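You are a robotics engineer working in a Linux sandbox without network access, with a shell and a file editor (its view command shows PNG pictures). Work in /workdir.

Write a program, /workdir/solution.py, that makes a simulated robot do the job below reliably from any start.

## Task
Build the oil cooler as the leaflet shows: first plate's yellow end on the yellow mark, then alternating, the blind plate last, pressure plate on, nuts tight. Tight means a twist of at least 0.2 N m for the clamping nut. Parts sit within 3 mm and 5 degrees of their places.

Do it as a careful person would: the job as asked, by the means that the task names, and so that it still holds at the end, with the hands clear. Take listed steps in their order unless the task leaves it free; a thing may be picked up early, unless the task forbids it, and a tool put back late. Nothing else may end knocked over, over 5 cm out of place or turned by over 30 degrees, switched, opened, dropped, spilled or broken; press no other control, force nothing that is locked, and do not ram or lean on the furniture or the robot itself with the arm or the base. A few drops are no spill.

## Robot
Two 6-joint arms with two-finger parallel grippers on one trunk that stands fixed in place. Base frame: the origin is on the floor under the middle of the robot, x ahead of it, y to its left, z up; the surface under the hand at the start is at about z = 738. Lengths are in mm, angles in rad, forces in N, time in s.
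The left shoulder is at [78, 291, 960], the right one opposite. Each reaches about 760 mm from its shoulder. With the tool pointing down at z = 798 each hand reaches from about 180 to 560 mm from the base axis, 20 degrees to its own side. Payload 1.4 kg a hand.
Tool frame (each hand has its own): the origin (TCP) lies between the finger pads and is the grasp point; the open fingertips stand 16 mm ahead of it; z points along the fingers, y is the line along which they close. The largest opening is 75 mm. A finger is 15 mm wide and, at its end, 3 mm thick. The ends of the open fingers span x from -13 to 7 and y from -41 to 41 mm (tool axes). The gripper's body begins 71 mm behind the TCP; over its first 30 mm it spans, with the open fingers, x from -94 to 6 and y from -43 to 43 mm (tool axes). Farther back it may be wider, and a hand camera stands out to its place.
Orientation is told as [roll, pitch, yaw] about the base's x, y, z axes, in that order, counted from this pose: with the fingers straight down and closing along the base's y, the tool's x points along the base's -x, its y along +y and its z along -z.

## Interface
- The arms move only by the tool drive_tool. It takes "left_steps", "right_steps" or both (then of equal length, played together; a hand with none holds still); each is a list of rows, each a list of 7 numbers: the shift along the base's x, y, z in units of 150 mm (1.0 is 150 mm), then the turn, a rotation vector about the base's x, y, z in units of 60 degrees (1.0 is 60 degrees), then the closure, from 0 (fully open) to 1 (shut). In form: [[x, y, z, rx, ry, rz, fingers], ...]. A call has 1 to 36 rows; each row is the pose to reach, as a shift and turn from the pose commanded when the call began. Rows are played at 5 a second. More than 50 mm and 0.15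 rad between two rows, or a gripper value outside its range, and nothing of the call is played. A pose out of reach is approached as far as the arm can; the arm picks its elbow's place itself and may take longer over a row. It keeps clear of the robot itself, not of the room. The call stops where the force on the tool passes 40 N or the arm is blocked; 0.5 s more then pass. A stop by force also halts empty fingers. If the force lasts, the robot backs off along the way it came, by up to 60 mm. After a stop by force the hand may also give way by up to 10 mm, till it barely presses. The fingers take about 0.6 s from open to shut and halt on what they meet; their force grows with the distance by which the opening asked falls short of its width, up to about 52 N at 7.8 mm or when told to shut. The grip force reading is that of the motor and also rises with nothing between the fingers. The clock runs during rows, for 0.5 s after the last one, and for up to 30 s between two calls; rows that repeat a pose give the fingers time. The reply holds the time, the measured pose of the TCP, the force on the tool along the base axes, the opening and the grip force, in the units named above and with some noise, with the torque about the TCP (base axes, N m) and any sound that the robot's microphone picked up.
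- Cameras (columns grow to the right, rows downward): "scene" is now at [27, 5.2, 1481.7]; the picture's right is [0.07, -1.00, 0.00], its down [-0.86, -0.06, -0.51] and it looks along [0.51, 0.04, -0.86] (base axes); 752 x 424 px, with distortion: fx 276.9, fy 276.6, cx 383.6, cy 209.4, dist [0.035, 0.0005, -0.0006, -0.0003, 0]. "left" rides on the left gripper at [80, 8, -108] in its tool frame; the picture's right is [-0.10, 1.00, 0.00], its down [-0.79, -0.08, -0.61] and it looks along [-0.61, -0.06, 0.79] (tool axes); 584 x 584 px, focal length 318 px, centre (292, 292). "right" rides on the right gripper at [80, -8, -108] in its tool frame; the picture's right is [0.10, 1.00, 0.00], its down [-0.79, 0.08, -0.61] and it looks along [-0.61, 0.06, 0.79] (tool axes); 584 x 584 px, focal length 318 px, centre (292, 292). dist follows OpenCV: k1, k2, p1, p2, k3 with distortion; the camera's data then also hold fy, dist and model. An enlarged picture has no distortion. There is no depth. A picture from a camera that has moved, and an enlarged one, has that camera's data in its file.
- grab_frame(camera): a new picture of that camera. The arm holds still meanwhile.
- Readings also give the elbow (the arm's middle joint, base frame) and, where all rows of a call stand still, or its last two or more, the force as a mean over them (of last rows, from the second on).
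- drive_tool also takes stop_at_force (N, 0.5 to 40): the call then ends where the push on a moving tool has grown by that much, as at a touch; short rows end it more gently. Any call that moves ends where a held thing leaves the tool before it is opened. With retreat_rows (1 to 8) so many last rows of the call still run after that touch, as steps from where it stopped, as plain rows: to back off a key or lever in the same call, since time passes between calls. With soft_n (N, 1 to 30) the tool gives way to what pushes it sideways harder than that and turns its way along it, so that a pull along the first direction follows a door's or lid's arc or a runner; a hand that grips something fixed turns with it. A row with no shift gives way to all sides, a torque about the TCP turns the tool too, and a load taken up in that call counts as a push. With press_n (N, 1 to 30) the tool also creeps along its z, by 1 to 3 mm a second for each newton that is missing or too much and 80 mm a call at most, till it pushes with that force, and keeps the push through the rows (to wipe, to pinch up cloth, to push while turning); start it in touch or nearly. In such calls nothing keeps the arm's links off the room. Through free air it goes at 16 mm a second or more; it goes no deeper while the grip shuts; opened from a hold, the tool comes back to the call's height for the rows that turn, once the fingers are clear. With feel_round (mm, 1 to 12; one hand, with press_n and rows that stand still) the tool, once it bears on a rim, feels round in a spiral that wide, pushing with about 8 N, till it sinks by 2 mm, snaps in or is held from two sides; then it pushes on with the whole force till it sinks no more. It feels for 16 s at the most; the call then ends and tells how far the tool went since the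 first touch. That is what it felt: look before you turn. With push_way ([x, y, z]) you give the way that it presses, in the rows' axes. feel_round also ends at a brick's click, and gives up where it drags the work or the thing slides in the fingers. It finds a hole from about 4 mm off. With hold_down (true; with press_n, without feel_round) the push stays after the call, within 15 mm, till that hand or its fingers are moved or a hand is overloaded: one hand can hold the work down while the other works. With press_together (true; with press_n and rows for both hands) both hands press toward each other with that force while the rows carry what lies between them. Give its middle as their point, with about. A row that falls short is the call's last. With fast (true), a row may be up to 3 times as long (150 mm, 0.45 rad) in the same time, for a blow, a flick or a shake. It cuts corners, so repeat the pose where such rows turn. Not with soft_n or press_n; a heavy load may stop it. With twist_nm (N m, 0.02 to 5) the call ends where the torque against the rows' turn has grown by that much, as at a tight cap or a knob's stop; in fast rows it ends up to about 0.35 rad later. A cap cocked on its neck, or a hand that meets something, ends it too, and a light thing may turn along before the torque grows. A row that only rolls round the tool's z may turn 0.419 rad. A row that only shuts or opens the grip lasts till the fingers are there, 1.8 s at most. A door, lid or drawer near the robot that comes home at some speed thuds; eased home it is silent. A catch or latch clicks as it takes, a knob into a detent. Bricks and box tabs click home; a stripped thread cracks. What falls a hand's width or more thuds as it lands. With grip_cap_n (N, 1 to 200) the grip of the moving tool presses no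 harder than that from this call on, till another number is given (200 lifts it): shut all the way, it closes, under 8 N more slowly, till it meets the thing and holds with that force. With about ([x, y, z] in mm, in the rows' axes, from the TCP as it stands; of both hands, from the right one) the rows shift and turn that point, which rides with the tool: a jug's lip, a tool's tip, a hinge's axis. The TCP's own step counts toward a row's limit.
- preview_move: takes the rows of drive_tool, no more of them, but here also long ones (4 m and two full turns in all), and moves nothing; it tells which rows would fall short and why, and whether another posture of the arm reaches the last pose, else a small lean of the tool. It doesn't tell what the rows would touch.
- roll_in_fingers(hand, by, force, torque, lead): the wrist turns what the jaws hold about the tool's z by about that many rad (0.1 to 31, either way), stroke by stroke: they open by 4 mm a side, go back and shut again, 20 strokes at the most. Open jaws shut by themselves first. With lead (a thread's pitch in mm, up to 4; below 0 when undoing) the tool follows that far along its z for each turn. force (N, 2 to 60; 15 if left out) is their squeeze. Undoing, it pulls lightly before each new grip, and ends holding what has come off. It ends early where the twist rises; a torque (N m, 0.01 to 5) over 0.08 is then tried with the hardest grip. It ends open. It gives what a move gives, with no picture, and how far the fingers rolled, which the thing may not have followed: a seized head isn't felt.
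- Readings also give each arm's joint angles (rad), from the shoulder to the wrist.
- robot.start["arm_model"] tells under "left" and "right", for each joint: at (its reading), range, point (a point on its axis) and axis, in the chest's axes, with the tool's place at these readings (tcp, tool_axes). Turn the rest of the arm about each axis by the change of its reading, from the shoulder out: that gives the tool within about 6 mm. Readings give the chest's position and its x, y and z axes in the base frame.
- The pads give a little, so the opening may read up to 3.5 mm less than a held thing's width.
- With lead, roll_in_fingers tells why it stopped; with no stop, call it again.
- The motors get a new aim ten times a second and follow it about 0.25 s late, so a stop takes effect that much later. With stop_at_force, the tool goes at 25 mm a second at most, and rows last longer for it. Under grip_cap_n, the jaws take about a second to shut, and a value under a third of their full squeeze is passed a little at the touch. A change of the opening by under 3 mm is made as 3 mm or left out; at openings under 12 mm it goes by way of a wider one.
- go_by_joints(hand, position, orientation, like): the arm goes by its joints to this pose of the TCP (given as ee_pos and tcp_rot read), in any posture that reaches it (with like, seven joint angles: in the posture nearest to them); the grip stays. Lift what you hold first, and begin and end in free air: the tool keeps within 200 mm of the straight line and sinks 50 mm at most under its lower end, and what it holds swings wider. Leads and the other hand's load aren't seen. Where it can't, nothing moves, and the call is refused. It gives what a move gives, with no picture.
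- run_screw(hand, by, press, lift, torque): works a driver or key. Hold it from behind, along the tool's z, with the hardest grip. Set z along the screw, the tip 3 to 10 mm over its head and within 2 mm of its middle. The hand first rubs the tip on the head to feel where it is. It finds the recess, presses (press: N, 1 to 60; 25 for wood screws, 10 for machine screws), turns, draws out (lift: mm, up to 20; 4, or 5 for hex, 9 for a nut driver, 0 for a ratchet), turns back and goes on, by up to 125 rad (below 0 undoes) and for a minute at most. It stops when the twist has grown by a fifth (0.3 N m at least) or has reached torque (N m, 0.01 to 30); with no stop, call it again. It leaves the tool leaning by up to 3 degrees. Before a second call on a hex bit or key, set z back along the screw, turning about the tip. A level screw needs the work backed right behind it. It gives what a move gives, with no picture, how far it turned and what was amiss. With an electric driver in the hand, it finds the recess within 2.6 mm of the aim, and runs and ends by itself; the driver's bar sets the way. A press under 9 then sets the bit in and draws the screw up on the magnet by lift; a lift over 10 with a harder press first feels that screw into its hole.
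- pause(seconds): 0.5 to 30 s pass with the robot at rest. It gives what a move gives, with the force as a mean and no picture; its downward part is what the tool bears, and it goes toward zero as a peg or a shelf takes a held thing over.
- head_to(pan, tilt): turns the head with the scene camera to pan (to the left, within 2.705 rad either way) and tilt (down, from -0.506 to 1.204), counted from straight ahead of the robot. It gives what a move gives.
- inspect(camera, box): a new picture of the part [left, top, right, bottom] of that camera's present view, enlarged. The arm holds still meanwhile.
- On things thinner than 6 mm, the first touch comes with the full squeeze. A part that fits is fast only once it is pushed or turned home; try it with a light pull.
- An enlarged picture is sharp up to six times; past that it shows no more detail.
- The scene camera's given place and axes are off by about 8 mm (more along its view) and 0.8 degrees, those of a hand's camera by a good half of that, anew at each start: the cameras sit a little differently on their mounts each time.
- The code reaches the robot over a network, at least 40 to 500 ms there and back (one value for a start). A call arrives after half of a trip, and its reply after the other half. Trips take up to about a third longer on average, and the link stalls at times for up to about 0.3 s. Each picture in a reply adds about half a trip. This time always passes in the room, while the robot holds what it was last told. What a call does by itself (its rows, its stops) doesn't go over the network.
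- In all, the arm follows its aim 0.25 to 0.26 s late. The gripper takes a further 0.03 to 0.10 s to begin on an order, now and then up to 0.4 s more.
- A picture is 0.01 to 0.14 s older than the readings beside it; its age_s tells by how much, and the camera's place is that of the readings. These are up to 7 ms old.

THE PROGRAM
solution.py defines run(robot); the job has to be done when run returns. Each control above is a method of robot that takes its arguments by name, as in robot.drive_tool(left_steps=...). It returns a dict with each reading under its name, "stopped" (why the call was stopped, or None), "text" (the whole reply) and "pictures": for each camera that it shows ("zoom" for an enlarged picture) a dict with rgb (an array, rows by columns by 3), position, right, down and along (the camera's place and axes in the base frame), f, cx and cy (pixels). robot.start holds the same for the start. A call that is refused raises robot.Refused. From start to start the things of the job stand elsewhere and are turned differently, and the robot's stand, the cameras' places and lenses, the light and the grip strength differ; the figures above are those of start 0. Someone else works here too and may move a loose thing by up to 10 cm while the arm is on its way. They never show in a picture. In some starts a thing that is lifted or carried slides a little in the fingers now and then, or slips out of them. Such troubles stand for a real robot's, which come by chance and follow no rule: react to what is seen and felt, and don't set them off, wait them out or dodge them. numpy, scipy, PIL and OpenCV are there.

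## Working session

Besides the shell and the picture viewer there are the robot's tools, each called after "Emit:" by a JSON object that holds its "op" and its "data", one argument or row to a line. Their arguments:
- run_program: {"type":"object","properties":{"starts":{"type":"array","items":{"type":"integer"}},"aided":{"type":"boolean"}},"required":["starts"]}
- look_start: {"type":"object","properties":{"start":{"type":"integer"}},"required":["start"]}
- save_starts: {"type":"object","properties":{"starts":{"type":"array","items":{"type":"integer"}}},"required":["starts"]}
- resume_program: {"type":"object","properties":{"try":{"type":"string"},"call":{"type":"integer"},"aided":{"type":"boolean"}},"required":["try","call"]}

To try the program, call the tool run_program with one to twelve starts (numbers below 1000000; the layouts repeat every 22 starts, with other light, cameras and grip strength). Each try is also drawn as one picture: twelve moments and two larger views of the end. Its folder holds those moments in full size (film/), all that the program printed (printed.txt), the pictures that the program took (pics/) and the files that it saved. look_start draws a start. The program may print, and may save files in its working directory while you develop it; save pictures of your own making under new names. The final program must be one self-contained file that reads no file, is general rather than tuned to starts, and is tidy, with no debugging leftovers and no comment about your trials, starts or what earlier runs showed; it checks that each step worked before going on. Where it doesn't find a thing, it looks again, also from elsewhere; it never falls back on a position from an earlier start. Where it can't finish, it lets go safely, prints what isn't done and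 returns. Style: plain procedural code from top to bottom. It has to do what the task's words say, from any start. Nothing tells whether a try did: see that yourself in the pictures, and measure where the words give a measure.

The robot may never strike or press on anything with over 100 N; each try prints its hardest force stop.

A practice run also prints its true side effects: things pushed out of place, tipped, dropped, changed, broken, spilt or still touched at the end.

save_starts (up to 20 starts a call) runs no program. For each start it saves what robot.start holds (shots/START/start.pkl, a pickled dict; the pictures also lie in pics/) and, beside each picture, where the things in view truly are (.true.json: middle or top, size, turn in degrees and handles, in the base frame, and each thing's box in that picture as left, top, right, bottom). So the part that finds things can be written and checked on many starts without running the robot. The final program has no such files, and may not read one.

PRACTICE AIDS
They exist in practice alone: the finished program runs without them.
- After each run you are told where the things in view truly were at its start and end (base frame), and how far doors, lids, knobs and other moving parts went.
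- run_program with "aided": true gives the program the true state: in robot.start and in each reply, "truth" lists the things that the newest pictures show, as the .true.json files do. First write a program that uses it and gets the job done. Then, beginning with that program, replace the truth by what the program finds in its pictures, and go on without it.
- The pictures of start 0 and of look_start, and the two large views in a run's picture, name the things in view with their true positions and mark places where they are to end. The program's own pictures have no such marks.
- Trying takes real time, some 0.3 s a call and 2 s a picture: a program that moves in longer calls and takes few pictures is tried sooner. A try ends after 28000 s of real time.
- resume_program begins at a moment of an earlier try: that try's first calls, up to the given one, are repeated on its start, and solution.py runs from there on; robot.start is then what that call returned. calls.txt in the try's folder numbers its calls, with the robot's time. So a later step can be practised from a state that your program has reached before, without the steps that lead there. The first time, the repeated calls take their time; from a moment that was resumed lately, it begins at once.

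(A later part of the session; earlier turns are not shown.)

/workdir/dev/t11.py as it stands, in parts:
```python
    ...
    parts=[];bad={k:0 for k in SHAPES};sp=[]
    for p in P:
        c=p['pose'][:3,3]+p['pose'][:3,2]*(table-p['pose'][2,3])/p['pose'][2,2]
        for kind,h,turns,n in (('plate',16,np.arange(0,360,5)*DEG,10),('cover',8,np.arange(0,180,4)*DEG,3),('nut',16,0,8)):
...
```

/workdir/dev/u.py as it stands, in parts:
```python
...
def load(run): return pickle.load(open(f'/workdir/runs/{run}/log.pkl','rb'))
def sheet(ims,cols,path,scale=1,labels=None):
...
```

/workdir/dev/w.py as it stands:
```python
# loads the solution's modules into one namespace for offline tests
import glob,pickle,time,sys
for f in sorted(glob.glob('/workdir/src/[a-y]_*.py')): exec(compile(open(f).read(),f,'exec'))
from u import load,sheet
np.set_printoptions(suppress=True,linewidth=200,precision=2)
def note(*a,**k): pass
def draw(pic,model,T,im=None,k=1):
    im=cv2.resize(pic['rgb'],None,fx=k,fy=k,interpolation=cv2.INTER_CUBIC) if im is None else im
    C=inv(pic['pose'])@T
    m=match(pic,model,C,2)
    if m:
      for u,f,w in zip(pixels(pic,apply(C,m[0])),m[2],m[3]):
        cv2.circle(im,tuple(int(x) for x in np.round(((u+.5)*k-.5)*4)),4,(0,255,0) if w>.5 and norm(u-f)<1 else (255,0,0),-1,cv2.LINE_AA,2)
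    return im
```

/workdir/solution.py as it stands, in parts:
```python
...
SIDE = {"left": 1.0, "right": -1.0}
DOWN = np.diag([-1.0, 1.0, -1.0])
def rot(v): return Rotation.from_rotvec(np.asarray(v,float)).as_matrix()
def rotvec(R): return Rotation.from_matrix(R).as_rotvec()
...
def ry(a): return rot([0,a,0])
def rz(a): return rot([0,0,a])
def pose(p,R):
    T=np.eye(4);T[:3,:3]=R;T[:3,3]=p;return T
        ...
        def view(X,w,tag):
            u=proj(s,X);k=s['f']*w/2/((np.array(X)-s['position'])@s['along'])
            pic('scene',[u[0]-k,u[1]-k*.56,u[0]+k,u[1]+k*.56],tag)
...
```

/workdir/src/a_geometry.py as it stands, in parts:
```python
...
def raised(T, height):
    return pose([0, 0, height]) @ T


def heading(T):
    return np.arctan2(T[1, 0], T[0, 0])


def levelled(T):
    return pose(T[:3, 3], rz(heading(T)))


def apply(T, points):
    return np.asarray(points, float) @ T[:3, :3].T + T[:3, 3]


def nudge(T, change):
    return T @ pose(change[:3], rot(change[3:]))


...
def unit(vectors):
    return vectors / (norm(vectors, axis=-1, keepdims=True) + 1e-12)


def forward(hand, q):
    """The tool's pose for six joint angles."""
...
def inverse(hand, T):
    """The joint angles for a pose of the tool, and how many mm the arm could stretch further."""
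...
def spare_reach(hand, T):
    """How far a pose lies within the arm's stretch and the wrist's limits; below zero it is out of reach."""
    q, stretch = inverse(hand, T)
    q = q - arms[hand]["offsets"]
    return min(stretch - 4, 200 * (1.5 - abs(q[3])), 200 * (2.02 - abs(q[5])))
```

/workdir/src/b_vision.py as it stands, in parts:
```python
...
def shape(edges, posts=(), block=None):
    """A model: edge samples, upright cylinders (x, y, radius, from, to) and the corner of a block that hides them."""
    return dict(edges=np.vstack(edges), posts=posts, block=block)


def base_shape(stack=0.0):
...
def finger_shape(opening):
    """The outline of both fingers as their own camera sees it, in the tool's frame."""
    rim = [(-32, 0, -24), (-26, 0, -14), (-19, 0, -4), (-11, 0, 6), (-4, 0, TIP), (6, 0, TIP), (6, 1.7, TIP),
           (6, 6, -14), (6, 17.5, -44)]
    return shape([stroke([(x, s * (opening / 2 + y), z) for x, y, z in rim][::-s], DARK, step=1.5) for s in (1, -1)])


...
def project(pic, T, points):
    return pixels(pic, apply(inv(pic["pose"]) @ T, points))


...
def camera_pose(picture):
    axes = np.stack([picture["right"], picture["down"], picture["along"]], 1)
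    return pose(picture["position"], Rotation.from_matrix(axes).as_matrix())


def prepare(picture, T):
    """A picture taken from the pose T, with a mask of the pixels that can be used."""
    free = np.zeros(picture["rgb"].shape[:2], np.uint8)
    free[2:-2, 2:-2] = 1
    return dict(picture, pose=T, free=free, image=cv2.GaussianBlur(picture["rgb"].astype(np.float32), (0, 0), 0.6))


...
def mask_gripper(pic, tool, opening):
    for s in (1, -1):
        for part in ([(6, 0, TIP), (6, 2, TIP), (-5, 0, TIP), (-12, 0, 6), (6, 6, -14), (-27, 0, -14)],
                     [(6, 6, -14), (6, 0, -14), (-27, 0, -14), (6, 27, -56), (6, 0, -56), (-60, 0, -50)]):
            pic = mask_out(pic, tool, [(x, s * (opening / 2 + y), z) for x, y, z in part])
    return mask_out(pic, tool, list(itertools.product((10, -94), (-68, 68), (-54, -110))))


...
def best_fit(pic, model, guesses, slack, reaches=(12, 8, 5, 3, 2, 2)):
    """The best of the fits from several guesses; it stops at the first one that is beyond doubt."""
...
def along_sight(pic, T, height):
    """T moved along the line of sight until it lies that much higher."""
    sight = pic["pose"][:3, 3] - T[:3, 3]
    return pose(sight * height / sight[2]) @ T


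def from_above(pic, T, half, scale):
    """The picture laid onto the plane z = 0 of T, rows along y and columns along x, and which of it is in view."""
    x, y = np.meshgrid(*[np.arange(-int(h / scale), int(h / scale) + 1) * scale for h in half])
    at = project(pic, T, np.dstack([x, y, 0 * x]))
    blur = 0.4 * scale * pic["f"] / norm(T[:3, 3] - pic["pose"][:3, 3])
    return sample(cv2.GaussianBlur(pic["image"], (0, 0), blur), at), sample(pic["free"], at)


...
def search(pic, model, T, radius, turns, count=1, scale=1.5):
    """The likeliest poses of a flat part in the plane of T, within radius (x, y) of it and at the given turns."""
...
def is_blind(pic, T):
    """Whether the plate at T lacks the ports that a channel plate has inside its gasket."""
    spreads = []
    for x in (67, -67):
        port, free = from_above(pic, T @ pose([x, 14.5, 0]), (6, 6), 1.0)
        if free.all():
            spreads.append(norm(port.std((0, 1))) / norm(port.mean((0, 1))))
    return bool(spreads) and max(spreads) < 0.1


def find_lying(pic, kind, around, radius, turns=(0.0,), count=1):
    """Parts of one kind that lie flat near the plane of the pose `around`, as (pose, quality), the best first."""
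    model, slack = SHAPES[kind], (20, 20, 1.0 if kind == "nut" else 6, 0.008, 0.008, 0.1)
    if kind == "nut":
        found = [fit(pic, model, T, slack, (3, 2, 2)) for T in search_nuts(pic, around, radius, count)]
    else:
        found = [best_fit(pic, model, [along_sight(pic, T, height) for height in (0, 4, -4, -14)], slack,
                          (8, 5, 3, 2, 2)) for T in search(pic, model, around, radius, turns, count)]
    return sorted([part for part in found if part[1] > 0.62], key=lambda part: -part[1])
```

```bash
cd /workdir/dev; python - <<'E'
s=open('t11.py').read()
s=s.replace("for p in P:\n        c=p['pose'][:3,3]+p['pose'][:3,2]*(table-p['pose'][2,3])/p['pose'][2,2]","for p,dy in zip(P,(300,0,-300)):\n        c=B[:3,3]+[0,dy,0]")
open('t11.py','w').write(s)
s=open('../src/b_vision.py').read()
s=s.replace("return bool(spreads) and max(spreads) < 0.1","return bool(min(spreads, default=1.0) < 0.2)").replace("part[1] > 0.62","part[1] > 0.72")
open('../src/b_vision.py','w').write(s)
E
python t11.py
```

```text
0 4.9 {'plate': 9, 'plateB': 0, 'cover': 1, 'nut': 4} err 1.0 z [15. 15. 15. 15. 14.  9. 16. 16. 16. 16. 16. 16. 16. 16.] minq {'cover': 1.0, 'plate': 0.89, 'nut': 1.0} [0.   0.14 0.25 0.58]
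1 5.0 {'plate': 8, 'plateB': 1, 'cover': 1, 'nut': 4} err 1.0 z [16. 16. 15. 15.  8. 16. 16. 17. 17. 16. 17. 16. 16. 16.] minq {'cover': 1.0, 'plate': 0.91, 'plateB': 0.96, 'nut': 1.0} [0.01 0.02 0.58 0.61]
2 5.0 {'plate': 9, 'plateB': 0, 'cover': 1, 'nut': 4} err 1.0 z [16. 16. 15. 15. 15.  9. 16. 16. 17. 16. 16. 16. 16. 16.] minq {'cover': 1.0, 'plate': 0.9, 'nut': 1.0} [0.01 0.3  0.6  0.6 ]
4 5.0 {'plate': 9, 'plateB': 0, 'cover': 1, 'nut': 4} err 1.2 z [16. 16. 16. 15. 16.  8. 16. 16. 16. 17. 17. 16. 16. 16.] minq {'cover': 1.0, 'plate': 0.91, 'nut': 0.99} [0.07 0.29 0.59 0.61]
5 5.0 {'plate': 8, 'plateB': 1, 'cover': 1, 'nut': 4} err 1.1 z [16. 15. 15. 15. 15.  8. 16. 16. 16. 16. 16. 16. 16. 16.] minq {'cover': 1.0, 'plate': 0.9, 'plateB': 0.94, 'nut': 1.0} [0.02 0.02 0.58 0.62]
7 4.9 {'plate': 8, 'plateB': 1, 'cover': 1, 'nut': 4} err 1.2 z [15. 16. 15. 15. 15.  9. 16. 16. 16. 16. 17. 17. 16. 16.] minq {'cover': 1.0, 'plate': 0.91, 'plateB': 0.96, 'nut': 1.0} [0.01 0.01 0.01 0.6 ]
11 5.2 {'plate': 8, 'plateB': 1, 'cover': 1, 'nut': 4} err 1.5 z [15. 15. 15. 15. 15.  9. 16. 16. 17. 16. 17. 17. 16. 16.] minq {'cover': 1.0, 'plate': 0.91, 'plateB': 0.91, 'nut': 1.0} [0.01 0.15 0.48 0.58]
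13 5.2 {'plate': 8, 'plateB': 1, 'cover': 1, 'nut': 4} err 0.8 z [15. 16. 15. 15. 15.  9. 16. 16. 16. 16. 16. 16. 16. 16.] minq {'cover': 1.0, 'plate': 0.92, 'plateB': 0.97, 'nut': 1.0} [0.01 0.02 0.02 0.6 ]
14 5.2 {'plate': 8, 'plateB': 1, 'cover': 1, 'nut': 4} err 1.1 z [16. 16. 16. 15. 15.  8. 16. 16. 16. 16. 16. 16. 16. 16.] minq {'cover': 1.0, 'plate': 0.92, 'plateB': 0.81, 'nut': 1.0} [0.07 0.12 0.57 0.61]
15 5.3 {'plate': 8, 'plateB': 1, 'cover': 1, 'nut': 4} err 1.0 z [15. 16. 15. 15. 15.  8. 16. 16. 16. 16. 16. 17. 16. 16.] minq {'cover': 1.0, 'plate': 0.93, 'plateB': 0.94, 'nut': 1.0} [0.01 0.01 0.63 0.65]
16 5.3 {'plate': 8, 'plateB': 1, 'cover': 1, 'nut': 4} err 1.6 z [15. 14. 14. 14. 15.  8. 16. 16. 16. 17. 17. 17. 16. 16.] minq {'cover': 1.0, 'plate': 0.93, 'plateB': 0.95, 'nut': 1.0} [0.01 0.01 0.02 0.2 ]
19 5.1 {'plate': 8, 'plateB': 1, 'cover': 1, 'nut': 4} err 1.4 z [16. 15. 16. 16. 15.  8. 16. 16. 16. 16. 15. 15. 16. 16.] minq {'cover': 1.0, 'plate': 0.92, 'plateB': 0.94, 'nut': 1.0} [0.01 0.02 0.55 0.56]
```

```bash
cd /workdir/src; sed -i 's/min(spreads, default=1.0) < 0.2/min(spreads, default=1.0) < 0.35/' b_vision.py
cat > c_motion.py <<'E'

# ---------------------------------------------------------------- moving the arms

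FRICTION = np.array([0.004, 0.013, 0.008, 0.004, 0.0045, 0.0045])      # how far each joint trails its command
LEVER = np.array([480.0, 520.0, 330.0, 240.0, 170.0, 90.0])            # mm at the work per rad of each joint


class Trouble(Exception):
    """A step did not go as it should have."""


def keep_readings(reply):
    for hand, arm in arms.items():
        R = Rotation.from_euler("xyz", reply[hand + "_tcp_rot"]).as_matrix() @ DOWN
        arm.update(read=pose(reply[hand + "_ee_pos"], R), opening=reply[hand + "_gripper_width"],
                   force=np.array(reply[hand + "_ft_force"]), torque=np.array(reply[hand + "_torque"]))


def joints(hand):
    return inverse(hand, arms[hand]["read"])[0] + arms[hand]["offsets"]


def tool_pose(hand):
    """Where the tool truly is, by the readings and the calibration."""
    return forward(hand, joints(hand))


def between(A, B, step=30.0, turn=0.12):
    """Poses along the straight way from A to B, without A."""
    shift, spin = B[:3, 3] - A[:3, 3], rotvec(B[:3, :3] @ A[:3, :3].T)
    n = max(1, int(np.ceil(max(norm(shift) / step, norm(spin) / turn))))
    return [pose(A[:3, 3] + shift * k / n, rot(spin * k / n) @ A[:3, :3]) for k in range(1, n + 1)]


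def command(hand, aims, **options):
    """Plays commanded poses; tells why the robot stopped, or None."""
    arm = arms[hand]
    aims = [T for A, B in zip([arm["aim"]] + aims, aims) for T in between(A, B, 48, 0.145)]
    for first in range(0, len(aims), 36):
        part, now = aims[first:first + 36], arm["aim"]
        rows = [[*(T[:3, 3] - now[:3, 3]) / 150, *rotvec(T[:3, :3] @ now[:3, :3].T) / (60 * DEG), arm["closure"]]
                for T in part]
        reply = world["robot"].drive_tool(**{hand + "_steps": np.round(rows, 6).tolist()}, **options)
        keep_readings(reply)
        arm["aim"] = part[-1]
        if reply["stopped"] or norm(arm["read"][:3, 3] - arm["aim"][:3, 3]) > 50:
            note("STOPPED", hand, reply["text"])  #dbg
            arm["aim"] = arm["read"]
            return reply["stopped"] or "the pose was not reached"
    return None


def follow(hand, path, **options):
    """Takes the tool along true poses, leading each joint by its friction."""
    arm = arms[hand]
    start = passed = joints(hand)
    way, aims = np.zeros(6), []
    for T in path:
        q = inverse(hand, T)[0]
        moves = np.abs(q - passed) * LEVER > 0.4
        way, passed = np.where(moves, np.sign(q - passed), way), np.where(moves, q, passed)
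        aims.append(forward(hand, q - arm["offsets"] + arm["bias"] + FRICTION * way))
    stopped = command(hand, aims, **options)
    trace("follow", hand=hand, start=start, q=q, end=joints(hand), bias=arm["bias"].copy(), way=way, n=len(path))  #dbg
    if stopped:
        raise Trouble(f"the {hand} arm was stopped: {stopped}")
    return (q - joints(hand)) * np.abs(way)


def move(hand, T, step=30.0):
    """Goes straight to T through free air."""
    short = follow(hand, between(tool_pose(hand), T, step))
    arms[hand]["bias"] += 0.4 * np.clip(short, -0.03, 0.03)


def miss(hand, T):
    """How far the tool is off T: sideways, in height, and by its turn at 50 mm from the TCP."""
    now = tool_pose(hand)
    return np.array([norm((now - T)[:2, 3]), abs((now - T)[2, 3]), 50 * norm(gap(now, T)[3:])])


def settle(hand, T, within=(1.0, 1.5, 0.7), tries=8):
    """Goes to T through free air and corrects until the tool rests there."""
    for _ in range(tries):
        if np.all(miss(hand, T) < within):
            return
        move(hand, T, 15.0)


def set_fingers(hand, opening):
    arm = arms[hand]
    arm["closure"] = 1 - opening / 75
    command(hand, [arm["aim"]] * 2)


def facing(yaw, tilt=0.0):
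    """The tool's axes: turned by yaw from straight down, and tilted about the closing line, camera down for tilt < 0."""
    return rz(yaw) @ DOWN @ ry(tilt)


def within_reach(hand, T):
    """T, drawn toward the shoulder as far as the arm's length asks for."""
    inward = pose(3 * unit(np.array([60 - T[0, 3], 300 * SIDE[hand] - T[1, 3], 0])))
    for _ in range(100):
        if inverse(hand, T)[1] > 6:
            break
        T = inward @ T
    return T


def travel(hand, goal, height):
    """Rises to the height, crosses over there by the way that the wrist can turn, and sinks to the goal."""
    now = tool_pose(hand)
    A, B = [within_reach(hand, raised(T, max(0, height - T[2, 3]))) for T in (now, goal)]
    yaw_a, yaw_b = [SIDE[hand] * (q[5] - q[0]) for q in (inverse(hand, A)[0], inverse(hand, B)[0])]
    lean_a, lean_b = rz(-yaw_a) @ A[:3, :3], rz(-yaw_b) @ B[:3, :3]
    shift, spin = B[:3, 3] - A[:3, 3], rotvec(lean_b @ lean_a.T)
    n = 1 + int(max(norm(shift) / 40, np.hypot(yaw_b - yaw_a, norm(spin)) / 0.135))
    across = [pose(A[:3, 3] + k * shift, rz(yaw_a + k * (yaw_b - yaw_a)) @ rot(k * spin) @ lean_a)
              for k in np.arange(1, n + 1) / n]
    path = between(now, A) + [A] + across + between(B, goal)
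    short = follow(hand, [within_reach(hand, T) for T in path])
    arms[hand]["bias"] += 0.4 * np.clip(short, -0.03, 0.03)


def park(hand):
    goal = pose([270, 450 * SIDE[hand], 1005], DOWN)
    if norm(tool_pose(hand)[:3, 3] - goal[:3, 3]) > 50:
        travel(hand, goal, 980)

E
cat > d_looking.py <<'E'

# ---------------------------------------------------------------- looking and calibrating

def zoom_box(pic, place, width):
    """The part of a picture that shows so many mm around a place."""
    rows, cols = pic["rgb"].shape[:2]
    depth = apply(inv(pic["pose"]), place)[2]
    half = min(pic["f"] * width / depth, cols) / 2 * np.array([1, rows / cols])
    middle = np.clip(project(pic, pose(), place), half, [cols, rows] - half)
    return [int(round(edge)) for edge in (*(middle - half), *(middle + half))]


def fetch_picture(camera, box=None):
    robot = world["robot"]
    reply = robot.grab_frame(camera=camera) if box is None else robot.inspect(camera=camera, box=box)
    return next(iter(reply["pictures"].values()))


def scene_picture(place, width):
    picture = fetch_picture("scene", zoom_box(world["scene"], place, width))
    return prepare(picture, world["scene"]["pose"])


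def hand_picture(hand, box=None):
    arm = arms[hand]
    picture = fetch_picture(hand, box)
    arm["read"] = camera_pose(picture) @ inv(arm["given mount"])
    tool = tool_pose(hand)
    return mask_gripper(prepare(picture, tool @ arm["mount"]), tool, arm["opening"])


def viewpoint(hand, place, R, distance, above=0.25):
    """The tool's pose with axes R from which its camera sees a place, so many rad above the picture's middle."""
    mount = arms[hand]["mount"]
    seen = apply(mount, distance * np.array([0, -np.sin(above), np.cos(above)]))
    return within_reach(hand, pose(place - R @ seen, R))


def find_base():
    """Finds the cooler's base with the head camera and levels that camera by it."""
    model = base_shape()
    for pan, tilt in ((0.0, 1.0), (0.25, 0.9), (-0.25, 0.9)):
        keep_readings(world["robot"].head_to(pan=pan, tilt=tilt))
        world["robot"].pause(seconds=0.5)
        picture = fetch_picture("scene")
        world["scene"] = prepare(picture, camera_pose(picture))
        middle = pose([500, 0, 738 + BASE_HEIGHT])
        pic = scene_picture(middle[:3, 3], 1100)
        guesses = search(pic, model, middle, (180, 400), np.arange(0, 360, 4) * DEG, 3, 2.5)
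        rough, _ = best_fit(pic, model, guesses, (20, 20, 20, 0.02, 0.02, 0.1))
        pic = scene_picture(rough[:3, 3], 400)
        guesses = [along_sight(pic, levelled(rough), height) for height in (0, -15, 15)]
        base, quality = best_fit(pic, model, guesses, (20, 20, 20, 0.03, 0.03, 0.1))
        if quality > 0.72:
            world["base"], world["base in scene"] = levelled(base), inv(pic["pose"]) @ base
            return
    raise Trouble("the cooler's base was not found")


def measure_mount(hand):
    """Finds how the camera sits on the hand from the outline of the open fingers."""
    arm = arms[hand]
    pic = prepare(fetch_picture(hand), arm["given mount"])
    guesses = [pose([0, y, z]) for z in (4, -6, 14) for y in (0, -6, 6)]
    tool, quality = best_fit(pic, finger_shape(arm["opening"]), guesses, (6, 6, 8, 0.008, 0.008, 0.008),
                             (20, 12, 8, 5, 3, 2, 2))
    note("fingers", hand, gap(pose(), tool), quality)  #dbg
    if quality > 0.6:
        arm["mount"] = inv(tool) @ arm["given mount"]
        arm["fingers"].append(inv(arm["mount"])[:3, 3])


def solve_calibration(views, first_base):
    """Fits the base's pose, the joints' offsets and the cameras' mounts to all views of the base."""
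    def adopt(x):
        world["base"] = nudge(first_base, [*x[:3], 0, 0, x[3]])
        for arm, part in zip(arms.values(), x[4:].reshape(2, 12)):
            arm["offsets"], arm["mount"] = part[:6], nudge(arm["given mount"], part[6:])

    def misfit(x):
        adopt(x * spread)
        seen = [gap(world["base"], forward(hand, q + arms[hand]["offsets"]) @ arms[hand]["mount"] @ base)
                / [0.8, 0.8, 0.5, 0.003, 0.003, 0.003] for hand, q, base in views]
        fingers = [apply(arm["mount"], tcp) / [1.2, 0.6, 1.5] for arm in arms.values() for tcp in arm["fingers"]]
        return np.concatenate([x] + seen + fingers)

    spread = np.array([15, 15, 15, 0.015] + ([0.02] * 3 + [0.05, 0.05, 0.03] + [5] * 3 + [0.01] * 3) * 2)
    result = least_squares(misfit, np.zeros(28))
    adopt(result.x * spread)
    note("calibration", np.abs(result.fun[28:]).max(), world["base"][:3, 3], [(a["offsets"] / DEG, gap(a["given mount"], a["mount"])[:3], [apply(a["mount"], t) for t in a["fingers"]]) for a in arms.values()])  #dbg
    world["table"] = world["base"][2, 3] - BASE_HEIGHT
    world["scene"]["pose"] = world["base"] @ inv(world["base in scene"])


def calibrate():
    """Each hand looks at the base from several sides."""
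    first_base, model, views = world["base"], base_shape(), []
    for hand, s in SIDE.items():
        for yaw, tilt, distance in ((-20, 10, 330), (-30, -15, 340), (-90, -10, 310), (-100, 20, 270), (50, 25, 270)):
            base = world["base"]
            travel(hand, viewpoint(hand, base[:3, 3], facing(s * yaw * DEG, tilt * DEG), distance), base[2, 3] + 130)
            if len(arms[hand]["fingers"]) < 2:
                measure_mount(hand)
            pic = hand_picture(hand)
            guesses = itertools.chain([base], (T for height in (0, -20, 20, -40, 40) for T in search(
                pic, model, raised(base, height), (80, 80), np.arange(-12, 13, 2) * DEG, 1, 2.5)))
            seen, quality = best_fit(pic, model, guesses, (30, 30, 30, 0.1, 0.1, 0.1), (16, 12, 8, 8, 5, 3, 2, 2))
            note("view", hand, quality, gap(base, seen))  #dbg
            if quality > 0.75:
                views.append((hand, inverse(hand, arms[hand]["read"])[0], inv(pic["pose"]) @ seen))
                solve_calibration(views, first_base)
        if sum(view[0] == hand for view in views) < 3:
            raise Trouble(f"the {hand} hand's camera did not find the base")
        park(hand)


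LYING = {"plate": (PLATE_ON_RAILS, np.arange(0, 360, 5) * DEG, 10),        # height, turns and number to search for
         "cover": (COVER_THICKNESS, np.arange(0, 180, 4) * DEG, 3),
         "nut": (NUT_HEIGHT, (0.0,), 8)}


def survey(kind):
    """The loose parts of one kind, as the head camera sees them with both arms out of the way."""
    for hand in SIDE:
        park(hand)
    base, (height, turns, count), parts = world["base"], LYING[kind], []
    for side in (0, 340, -340):
        middle = pose([500, base[1, 3] + side, world["table"] + height])
        pic = scene_picture(middle[:3, 3], 780)
        for T, quality in find_lying(pic, kind, middle, (280, 340), turns, count):
            if np.any(np.abs(gap(base, T)[:2]) > (110, 50)):
                parts.append((abs(T[1, 3] - middle[1, 3]), T, kind == "plate" and is_blind(pic, T)))
    distinct = []
    for _, T, blind in sorted(parts, key=lambda part: part[0]):
        if all(norm(T[:3, 3] - other["pose"][:3, 3]) > 15 for other in distinct):
            distinct.append(dict(pose=T, blind=blind))
    return distinct


def begin(robot):
    world["robot"] = robot
    for hand in SIDE:
        arms[hand] = dict(offsets=np.zeros(6), bias=np.zeros(6), closure=0.0, fingers=[])
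    keep_readings(robot.start)
    for hand, arm in arms.items():
        arm["aim"] = arm["read"]
        arm["given mount"] = arm["mount"] = inv(arm["read"]) @ camera_pose(robot.start["pictures"][hand])
    for hand in SIDE:
        park(hand)

E
cat > z_debug.py <<'E'

# ---- development only
import pickle, time, traceback
np.set_printoptions(suppress=True, linewidth=250, precision=2)
DBG = dict(calls=[], pics=[], trace=[], n=0, t0=time.time(), truth=None, last=None)
def fmt(a):
    if isinstance(a, (float, np.floating)): return "%.2f" % a
    if isinstance(a, np.ndarray) and a.shape == (4, 4): return str(np.r_[a[:3, 3], Rotation.from_matrix(a[:3, :3]).as_euler("xyz") / DEG])
    if isinstance(a, (list, tuple)): return "(" + ", ".join(fmt(b) for b in a) + ")"
    return str(a)
def note(*a):
    with open("notes.txt", "a") as f: print("[c%d p%d %ds]" % (DBG["n"], len(DBG["pics"]) - 1, time.time() - DBG["t0"]), *[fmt(b) for b in a], file=f)
def trace(tag, **k): DBG["trace"].append(dict(tag=tag, call=DBG["n"], pic=len(DBG["pics"]) - 1, **k))
def checkpoint(name, **k):
    pickle.dump(({a: b for a, b in world.items() if a != "robot"}, arms, k), open("state_%s.pkl" % name, "wb")); note("CHECKPOINT", name)
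def restore(robot, path):
    w, a, k = pickle.load(open(path, "rb")); world.update(w, robot=robot); arms.update(a); return k
def truth(name, near=None):
    t = [x for x in DBG["truth"] or [] if name in x["name"]]
    if near is not None and t: t = [min(t, key=lambda x: norm(np.array(x["centre"]) - near))]
    return [(x["centre"], x["yaw"], x["tilt"]) for x in t]
class Spy:
    def __init__(self, robot): self.r = robot; self.start = robot.start; self.Refused = robot.Refused
    def __getattr__(self, name):
        def call(**k):
            r = getattr(self.r, name)(**k); DBG["n"] += 1
            if r.get("truth"): DBG["truth"] = r["truth"]
            if "time_s" in r: DBG["last"] = r
            DBG["calls"].append((name, k, {a: b for a, b in r.items() if a != "pictures"}))
            if "sound" in r["text"] or "heard" in r["text"]: note("SOUND", [l for l in r["text"].split("\n") if "sound" in l or "heard" in l])
            for p in r.get("pictures", {}).values():
                DBG["pics"].append(dict(p, rgb=cv2.imencode(".jpg", p["rgb"][..., ::-1], [1, 96, cv2.IMWRITE_JPEG_SAMPLING_FACTOR, cv2.IMWRITE_JPEG_SAMPLING_FACTOR_444])[1], cam=k.get("camera"), call=DBG["n"], truth=r.get("truth"), opening={h: a.get("opening") for h, a in arms.items()}))
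            return r
        return call
_run = run
def run(robot):
    try: _run(Spy(robot))
    except Exception: note(traceback.format_exc()); print(traceback.format_exc()[-700:])
    note("END", DBG["last"] and DBG["last"]["time_s"])
    pickle.dump(dict(DBG, arms=arms, world={a: b for a, b in world.items() if a != "robot"}), open("dbg.pkl", "wb"))
E
cat > /workdir/build.sh <<'E'
#!/bin/bash
# build.sh [experiment.py] : development build;  build.sh final : clean build
cd /workdir/src
if [ "$1" = final ]; then cat [a-y]_*.py | grep -v '#dbg$' > ../solution.py
else cat [a-y]_*.py $1 z_debug.py > ../solution.py; fi
python -m py_compile ../solution.py; rm -rf ../__pycache__
E
chmod +x /workdir/build.sh
cat > /workdir/dev/e1.py <<'E'
def run(robot):
    begin(robot); find_base(); calibrate()
    parts = {k: survey(k) for k in LYING}
    for k in parts:
        for p in parts[k]: note(k, p["pose"], p["blind"])
    keep_readings(robot.pause(seconds=.5)); checkpoint("cal", parts=parts)
    rng = np.random.default_rng(0)
    for hand, s in SIDE.items():
        T0 = within_reach(hand, pose(world["base"][:3, 3] + [-20, 20 * s, 120], facing(-s * np.pi / 2, -28 * DEG)))
        travel(hand, T0, T0[2, 3])
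        for i in range(8):
            T = within_reach(hand, pose(rng.uniform(-25, 25, 3)) @ T0); o = []
            for j in range(6):
                move(hand, T, 15.); o.append(miss(hand, T))
            note(hand, inverse(hand, T)[1], *np.array(o).T)
        park(hand)
E
/workdir/build.sh ../dev/e1.py
```

```text
(no output)
```

Emit:
{"op": "run_program", "data": {
  "starts": [0,5],
  "aided": true
}}

```text
start 0: the program ran to its end; ended at 9 s after 7 calls; force stops 0; side effects: none; picture: runs/009_start0/film.png
truly, at the start (base frame, mm): channel plate middle [369.0, 332.0, 753.0], turned -91.0 degrees; channel plate middle [457.0, 331.0, 753.0], turned -91.0 degrees; channel plate middle [545.0, 330.0, 753.0], turned -91.0 degrees; channel plate middle [633.0, 328.0, 753.0], turned -91.0 degrees; channel plate middle [344.0, -184.0, 753.0], turned -87.0 degrees; channel plate middle [432.0, -180.0, 753.0], turned -87.0 degrees; channel plate middle [519.0, -176.0, 753.0], turned -87.0 degrees; channel plate middle [607.0, -172.0, 753.0], turned -87.0 degrees; blind plate middle [615.0, 84.0, 753.0], turned -89.0 degrees; pressure plate middle [360.0, 57.0, 754.0], turned -89.0 degrees; clamping nut middle [455.0, 468.0, 745.0], turned -85.0 degrees; clamping nut middle [505.0, 474.0, 745.0], turned -92.0 degrees; clamping nut middle [509.0, -356.0, 745.0], turned -89.0 degrees; clamping nut middle [584.0, -313.0, 745.0], turned -110.0 degrees; distance tube middle [452.0, -403.0, 820.0], turned -90.0 degrees; drive shaft middle [453.0, -461.0, 824.0], turned -90.0 degrees
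truly, at the end (base frame, mm): channel plate middle [369.0, 332.0, 753.0], turned -91.0 degrees; channel plate middle [457.0, 331.0, 753.0], turned -91.0 degrees; channel plate middle [545.0, 330.0, 753.0], turned -91.0 degrees; channel plate middle [633.0, 328.0, 753.0], turned -91.0 degrees; channel plate middle [344.0, -184.0, 753.0], turned -87.0 degrees; channel plate middle [432.0, -180.0, 753.0], turned -87.0 degrees; channel plate middle [519.0, -176.0, 753.0], turned -87.0 degrees; channel plate middle [607.0, -172.0, 753.0], turned -87.0 degrees; blind plate middle [615.0, 84.0, 753.0], turned -89.0 degrees; pressure plate middle [360.0, 57.0, 754.0], turned -89.0 degrees; clamping nut middle [455.0, 468.0, 745.0], turned -85.0 degrees; clamping nut middle [505.0, 474.0, 745.0], turned -92.0 degrees; clamping nut middle [509.0, -356.0, 745.0], turned -89.0 degrees; clamping nut middle [584.0, -313.0, 745.0], turned -110.0 degrees; distance tube middle [452.0, -403.0, 820.0], turned -90.0 degrees; drive shaft middle [453.0, -461.0, 824.0], turned -90.0 degrees
ot))
         ~~~~^^^^^^^^^^^^
  File "solution.py", line 677, in run
    begin(robot); find_base(); calibrate()
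                               ~~~~~~~~~^^
  File "solution.py", line 626, in calibrate
    travel(hand, viewpoint(hand, base[:3, 3], facing(s * yaw * DEG, tilt * DEG), distance), base[2, 3] + 130)
    ~~~~~~^^^^^^^^^^^^^^^^^^^^^^^^^^^^^^^^^^^^^^^^^^^^^^^^^^^^^^^^^^^^^^^^^^^^^^^^^^^^^^^^^^^^^^^^^^^^^^^^^^^
  File "solution.py", line 517, in travel
    short = follow(hand, [within_reach(hand, T) for T in path])
  File "solution.py", line 461, in follow
    raise Trouble(f"the {hand} arm was stopped: {stopped}")
<run_path>.Trouble: the left arm was stopped: the pose was not reached

start 5: the program ran to its end; ended at 14 s after 8 calls; force stops 0; side effects: none; picture: runs/009_start5/film.png
truly, at the start (base frame, mm): channel plate middle [375.0, 261.0, 762.0], turned -90.0 degrees; channel plate middle [463.0, 261.0, 762.0], turned -90.0 degrees; channel plate middle [551.0, 261.0, 762.0], turned -90.0 degrees; channel plate middle [639.0, 261.0, 762.0], turned -90.0 degrees; channel plate middle [393.0, -241.0, 762.0], turned -84.0 degrees; channel plate middle [481.0, -231.0, 762.0], turned -84.0 degrees; channel plate middle [568.0, -222.0, 762.0], turned -84.0 degrees; channel plate middle [656.0, -212.0, 762.0], turned -84.0 degrees; blind plate middle [657.0, 43.0, 762.0], turned -92.0 degrees; pressure plate middle [410.0, -1.0, 763.0], turned -84.0 degrees; clamping nut middle [425.0, 398.0, 754.0], turned -89.0 degrees; clamping nut middle [535.0, 411.0, 754.0], turned -70.0 degrees; clamping nut middle [453.0, -398.0, 754.0], turned 126.0 degrees; clamping nut middle [566.0, -414.0, 754.0], turned -78.0 degrees; plate rest middle [525.0, -226.0, 753.0], turned -84.0 degrees; plate rest middle [507.0, 261.0, 753.0], turned -90.0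 degrees
truly, at the end (base frame, mm): channel plate middle [375.0, 261.0, 762.0], turned -90.0 degrees; channel plate middle [463.0, 261.0, 762.0], turned -90.0 degrees; channel plate middle [551.0, 261.0, 762.0], turned -90.0 degrees; channel plate middle [639.0, 261.0, 762.0], turned -90.0 degrees; channel plate middle [393.0, -241.0, 762.0], turned -84.0 degrees; channel plate middle [481.0, -231.0, 762.0], turned -84.0 degrees; channel plate middle [568.0, -222.0, 762.0], turned -84.0 degrees; channel plate middle [656.0, -212.0, 762.0], turned -84.0 degrees; blind plate middle [657.0, 43.0, 762.0], turned -92.0 degrees; pressure plate middle [410.0, -1.0, 763.0], turned -84.0 degrees; clamping nut middle [425.0, 398.0, 754.0], turned -89.0 degrees; clamping nut middle [535.0, 411.0, 754.0], turned -70.0 degrees; clamping nut middle [453.0, -398.0, 754.0], turned 126.0 degrees; clamping nut middle [566.0, -414.0, 754.0], turned -78.0 degrees; distance tube middle [508.0, -466.0, 829.0], turned -86.0 degrees; drive shaft middle [512.0, -524.0, 833.0], turned -86.0 degrees
ot))
         ~~~~^^^^^^^^^^^^
  File "solution.py", line 677, in run
    begin(robot); find_base(); calibrate()
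                               ~~~~~~~~~^^
  File "solution.py", line 626, in calibrate
    travel(hand, viewpoint(hand, base[:3, 3], facing(s * yaw * DEG, tilt * DEG), distance), base[2, 3] + 130)
    ~~~~~~^^^^^^^^^^^^^^^^^^^^^^^^^^^^^^^^^^^^^^^^^^^^^^^^^^^^^^^^^^^^^^^^^^^^^^^^^^^^^^^^^^^^^^^^^^^^^^^^^^^
  File "solution.py", line 517, in travel
    short = follow(hand, [within_reach(hand, T) for T in path])
  File "solution.py", line 461, in follow
    raise Trouble(f"the {hand} arm was stopped: {stopped}")
<run_path>.Trouble: the left arm was stopped: the pose was not reached
```

```bash
cd /workdir; cat runs/009_start*/notes.txt | grep -v '^ \|Traceback' | cut -c1-400; cd dev; python -c "
from w import *
for s in (0,5):
  D=pickle.load(open('../runs/009_start%d/dbg.pkl'%s,'rb'))
  t=D['trace'][-1];print(t['start'],t['q'],t['end'],forward('left',t['q'])[:3,3])
"
```

```text
[c7 p2 5s] STOPPED left time_s: 9.2
left_ee_pos: [343.6, 237.7, 995.9]
left_tcp_rot: [-0.003, 0.11, -0.228]
left_ft_force: [0.2, 0.8, 0.0]
left_torque: [0.07, -0.01, -0.07]
left_gripper_width: 75.0
left_grasp_force: 0.0
left_joint angles: [0.216, 0.344, 0.0, 1.382, 1.525, 1.569, -0.012]
left_elbow: [166.8, 276.1, 1208.0]
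left hand out of reach, approached as far as the arm can: row 8 (row 8: joint 4 at its end (1 is at the shoulder); short by 8.0 mm and 0.017 rad)
right_ee_pos: [276.4, -443.3, 1004.2]
right_tcp_rot: [-0.013, -0.002, -0.004]
right_ft_force: [-0.1, 0.0, -0.3]
right_torque: [0.03, 0.01, 0.0]
right_gripper_width: 75.0
right_grasp_force: 0.0
right_joint angles: [-0.497, 0.093, 0.0, 1.632, 1.41, 1.581, -0.494]
right_elbow: [99.1, -320.8, 1223.1]
left joints allow a turn about the tool's z of: [2.094, -2.094]
chest position: [0.0, -0.0, 960.0]
chest axes: [[1.0, 0.0, 0.0], [0.0, 1.0, 0.0], [0.0, 0.0, 1.0]]
head pan, tilt: [0.0, 1.0]
<run_path>.Trouble: the left arm was stopped: the pose was not reached

[c7 p2 5s] END 9.20
[c8 p2 6s] STOPPED left time_s: 13.3
left_ee_pos: [323.0, 277.0, 1008.1]
left_tcp_rot: [-0.002, 0.091, -0.181]
left_ft_force: [0.9, 0.4, -0.4]
left_torque: [0.04, -0.02, 0.0]
left_gripper_width: 75.0
left_grasp_force: 0.0
left_joint angles: [0.103, 0.222, 0.0, 1.485, 1.524, 1.576, -0.077]
left_elbow: [137.8, 292.1, 1217.0]
left hand out of reach, approached as far as the arm can: row 7 (row 7: joint 4 at its end (1 is at the shoulder); short by 10.0 mm and 0.017 rad)
right_ee_pos: [270.2, -452.4, 1004.6]
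right_tcp_rot: [-0.009, 0.005, -0.005]
right_ft_force: [-1.6, 1.3, -2.1]
right_torque: [-0.01, 0.0, -0.05]
right_gripper_width: 75.0
right_grasp_force: 0.0
right_joint angles: [-0.536, 0.096, 0.0, 1.628, 1.417, 1.581, -0.531]
right_elbow: [99.0, -323.0, 1223.1]
left joints allow a turn about the tool's z of: [2.094, -2.269]
chest position: [-0.0, 0.1, 959.9]
chest axes: [[1.0, 0.0, 0.0], [0.0, 1.0, 0.0], [0.0, 0.0, 1.0]]
head pan, tilt: [-0.002, 1.002]
<run_path>.Trouble: the left arm was stopped: the pose was not reached

[c8 p2 6s] END 13.30
[-0.53  0.1   1.63  1.42  1.58 -0.53] [0.47 0.86 0.57 1.88 1.55 0.12] [ 0.22  0.34  1.38  1.53  1.57 -0.01] [386.51 122.84 994.07]
[-0.54  0.09  1.64  1.41  1.57 -0.53] [0.49 0.81 0.58 1.93 1.55 0.14] [ 0.1   0.22  1.48  1.52  1.58 -0.08] [ 369.05  121.6  1016.99]
```

```bash
cd /workdir/dev; cat > t13.py <<'E'
from w import *
for h in SIDE: arms[h]=dict(offsets=np.zeros(6))
D=pickle.load(open('t5.pkl','rb'))
for s,(W,t) in D.items():
    bl=[x for x in t if x['name']=='blind plate'][0]
    W[2,3]=bl['centre'][2]+36
    if s==14: W[0,3]=517
    print(s,W[:3,3],round(heading(W)/DEG))
    for hand,sg in SIDE.items():
      o=[]
      for ph in (-10,-20,-26,-32):
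        r=[]
        for z in (10,45,72):
            for th in range(0,40):
                R=ry(-th*DEG)@facing(heading(W)-np.pi/2-sg*np.pi/2,ph*DEG)
                T=pose(W[:3,3]+[0,0,z+8],R)
                if spare_reach(hand,T)>0: break
            q,m=inverse(hand,T)
            r.append('%d(%d,%.2f)'%(th,m,q[3]))
        o.append(str(ph)+': '+' '.join(r))
      print('   ',hand[0],' | '.join(o))
E
python t13.py
```

```text
0 [507.72  75.24 789.  ] 90
    l -10: 0(25,1.11) 0(18,1.23) 0(10,1.35) | -20: 0(44,0.95) 0(36,1.06) 0(28,1.16) | -26: 0(54,0.86) 0(46,0.97) 0(38,1.07) | -32: 0(63,0.78) 0(56,0.89) 0(48,0.98)
    r -10: 20(6,0.95) 22(6,0.99) 24(5,1.02) | -20: 11(7,0.95) 13(6,1.00) 15(6,1.03) | -26: 6(6,0.96) 8(6,1.00) 10(6,1.03) | -32: 1(6,0.96) 3(5,1.01) 5(5,1.03)
1 [534.97  18.42 796.  ] 88
    l -10: 9(6,1.13) 11(6,1.18) 13(5,1.20) | -20: 3(5,1.17) 5(4,1.21) 7(4,1.23) | -26: 0(5,1.16) 2(5,1.20) 4(5,1.23) | -32: 0(16,1.01) 0(8,1.14) 1(5,1.22)
    r -10: 15(6,1.03) 17(6,1.07) 19(5,1.10) | -20: 7(4,1.08) 10(7,1.06) 12(7,1.09) | -26: 3(4,1.07) 5(4,1.12) 8(7,1.08) | -32: 0(7,1.01) 1(4,1.11) 4(7,1.08)
2 [532.65 104.87 796.  ] 95
    l -10: 0(14,1.20) 0(6,1.35) 2(6,1.38) | -20: 0(33,1.01) 0(25,1.13) 0(17,1.23) | -26: 0(44,0.91) 0(36,1.02) 0(27,1.12) | -32: 0(54,0.82) 0(46,0.93) 0(38,1.02)
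    r -10: 33(4,0.79) 35(4,0.82) 37(5,0.84) | -20: 24(5,0.82) 26(5,0.86) 28(5,0.88) | -26: 19(4,0.84) 21(4,0.88) 23(4,0.91) | -32: 15(5,0.82) 17(5,0.86) 19(5,0.89)
4 [516.67  20.81 788.  ] 87
    l -10: 4(6,1.20) 6(6,1.24) 8(6,1.26) | -20: 0(12,1.12) 0(4,1.28) 2(4,1.30) | -26: 0(23,0.99) 0(16,1.12) 0(8,1.23) | -32: 0(34,0.88) 0(26,1.00) 0(19,1.10)
    r -10: 11(7,1.06) 13(6,1.11) 15(6,1.13) | -20: 3(6,1.09) 5(5,1.13) 7(5,1.16) | -26: 0(10,1.02) 1(7,1.11) 3(6,1.14) | -32: 0(25,0.84) 0(18,0.96) 0(11,1.07)
5 [533.29  14.46 798.  ] 93
    l -10: 9(5,1.14) 11(4,1.19) 13(4,1.21) | -20: 2(4,1.17) 5(7,1.15) 7(6,1.18) | -26: 0(10,1.07) 1(6,1.17) 3(5,1.19) | -32: 0(23,0.91) 0(16,1.03) 0(8,1.15)
    r -10: 14(6,1.06) 16(6,1.10) 18(5,1.13) | -20: 7(4,1.11) 10(7,1.09) 12(6,1.12) | -26: 4(5,1.08) 6(5,1.13) 8(4,1.16) | -32: 1(6,1.06) 3(6,1.11) 5(6,1.13)
7 [537.04   2.23 783.  ] 93
    l -10: 11(5,1.08) 13(5,1.11) 15(6,1.13) | -20: 4(4,1.09) 6(5,1.13) 8(5,1.14) | -26: 0(4,1.11) 2(4,1.14) 4(5,1.15) | -32: 0(17,0.91) 0(11,1.03) 0(4,1.16)
    r -10: 12(6,1.06) 14(6,1.10) 16(7,1.11) | -20: 6(6,1.07) 8(6,1.10) 10(7,1.12) | -26: 3(7,1.06) 4(4,1.15) 6(4,1.17) | -32: 0(7,1.05) 1(4,1.14) 3(5,1.15)
11 [511.59 -12.93 798.  ] 89
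    l -10: 9(7,1.12) 11(6,1.17) 13(5,1.21) | -20: 2(7,1.13) 4(6,1.18) 6(5,1.22) | -26: 0(13,1.04) 0(5,1.19) 2(5,1.22) | -32: 0(26,0.89) 0(19,1.01) 0(11,1.12)
    r -10: 4(4,1.23) 7(7,1.22) 9(6,1.26) | -20: 0(13,1.11) 0(5,1.27) 2(4,1.30) | -26: 0(26,0.96) 0(18,1.09) 0(10,1.21) | -32: 0(39,0.83) 0(31,0.95) 0(23,1.05)
13 [495.82  71.61 788.  ] 90
    l -10: 0(34,1.06) 0(27,1.17) 0(19,1.28) | -20: 0(54,0.89) 0(46,1.00) 0(38,1.10) | -26: 0(65,0.80) 0(57,0.91) 0(49,1.00) | -32: 0(75,0.72) 0(67,0.83) 0(59,0.92)
    r -10: 16(5,1.02) 18(4,1.07) 20(4,1.10) | -20: 7(5,1.04) 9(4,1.09) 11(4,1.12) | -26: 2(4,1.04) 4(4,1.09) 7(7,1.06) | -32: 0(13,0.90) 0(7,1.04) 2(6,1.07)
14 [517.    86.88 798.  ] 90
    l -10: 0(21,1.17) 0(12,1.30) 0(4,1.44) | -20: 0(38,1.00) 0(29,1.12) 0(21,1.23) | -26: 0(47,0.92) 0(39,1.04) 0(30,1.13) | -32: 0(56,0.84) 0(48,0.96) 0(40,1.05)
    r -10: 25(5,0.90) 27(4,0.95) 29(4,0.98) | -20: 16(6,0.90) 18(6,0.95) 20(5,0.98) | -26: 11(7,0.90) 13(6,0.95) 15(5,0.98) | -32: 6(6,0.90) 8(6,0.95) 10(5,0.98)
15 [494.64  45.13 782.  ] 89
    l -10: 0(24,1.10) 0(17,1.22) 0(9,1.33) | -20: 0(44,0.91) 0(37,1.02) 0(29,1.12) | -26: 0(56,0.81) 0(48,0.92) 0(41,1.01) | -32: 0(67,0.72) 0(59,0.83) 0(52,0.92)
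    r -10: 10(6,1.08) 12(6,1.13) 14(5,1.15) | -20: 2(7,1.07) 4(7,1.12) 6(6,1.14) | -26: 0(16,0.95) 0(9,1.08) 1(5,1.16) | -32: 0(31,0.78) 0(24,0.89) 0(18,0.99)
16 [ 496.38 -161.42  796.  ] 90
    l -10: 39(-4,0.85) 39(-8,0.92) 39(-13,0.97) | -20: 29(4,0.73) 31(4,0.78) 34(6,0.75) | -26: 22(4,0.76) 25(6,0.75) 27(5,0.78) | -32: 16(5,0.74) 18(4,0.79) 21(6,0.78)
    r -10: 0(66,0.97) 0(57,1.08) 0(49,1.17) | -20: 0(78,0.89) 0(69,1.00) 0(60,1.09) | -26: 0(84,0.85) 0(75,0.96) 0(66,1.05) | -32: 0(89,0.81) 0(81,0.92) 0(72,1.01)
19 [524.64 108.08 797.  ] 84
    l -10: 0(22,1.17) 0(14,1.30) 0(6,1.43) | -20: 0(34,1.07) 0(25,1.19) 0(17,1.30) | -26: 0(40,1.02) 0(31,1.14) 0(23,1.24) | -32: 0(45,0.98) 0(37,1.09) 0(29,1.19)
    r -10: 32(4,0.79) 34(4,0.82) 36(4,0.84) | -20: 21(5,0.81) 23(5,0.85) 25(4,0.88) | -26: 15(5,0.82) 17(5,0.86) 19(4,0.89) | -32: 9(4,0.83) 11(4,0.88) 14(6,0.85)
```

```bash
cd /workdir/dev; cat > t14.py <<'E'
from w import *
Ws=pickle.load(open('t9.pkl','rb'));ims=[]
for s in Ws:
    W=Ws[s];L=load('008_start%d'%s)
    fix=levelled(W)@inv(W);B=levelled(W);table=B[2,3]-52
    e=L[1];p=prepare(e['p'],fix@camera_pose(e['p']))
    top,_=from_above(p,pose([520,-60,table+16]),(300,700),2.4)
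    ims.append(top.transpose(1,0,2)[::-1,::-1].astype(np.uint8))
sheet(ims,3,'a.png',1,list(Ws))
E
python t14.py
```

```text
(no output)
```

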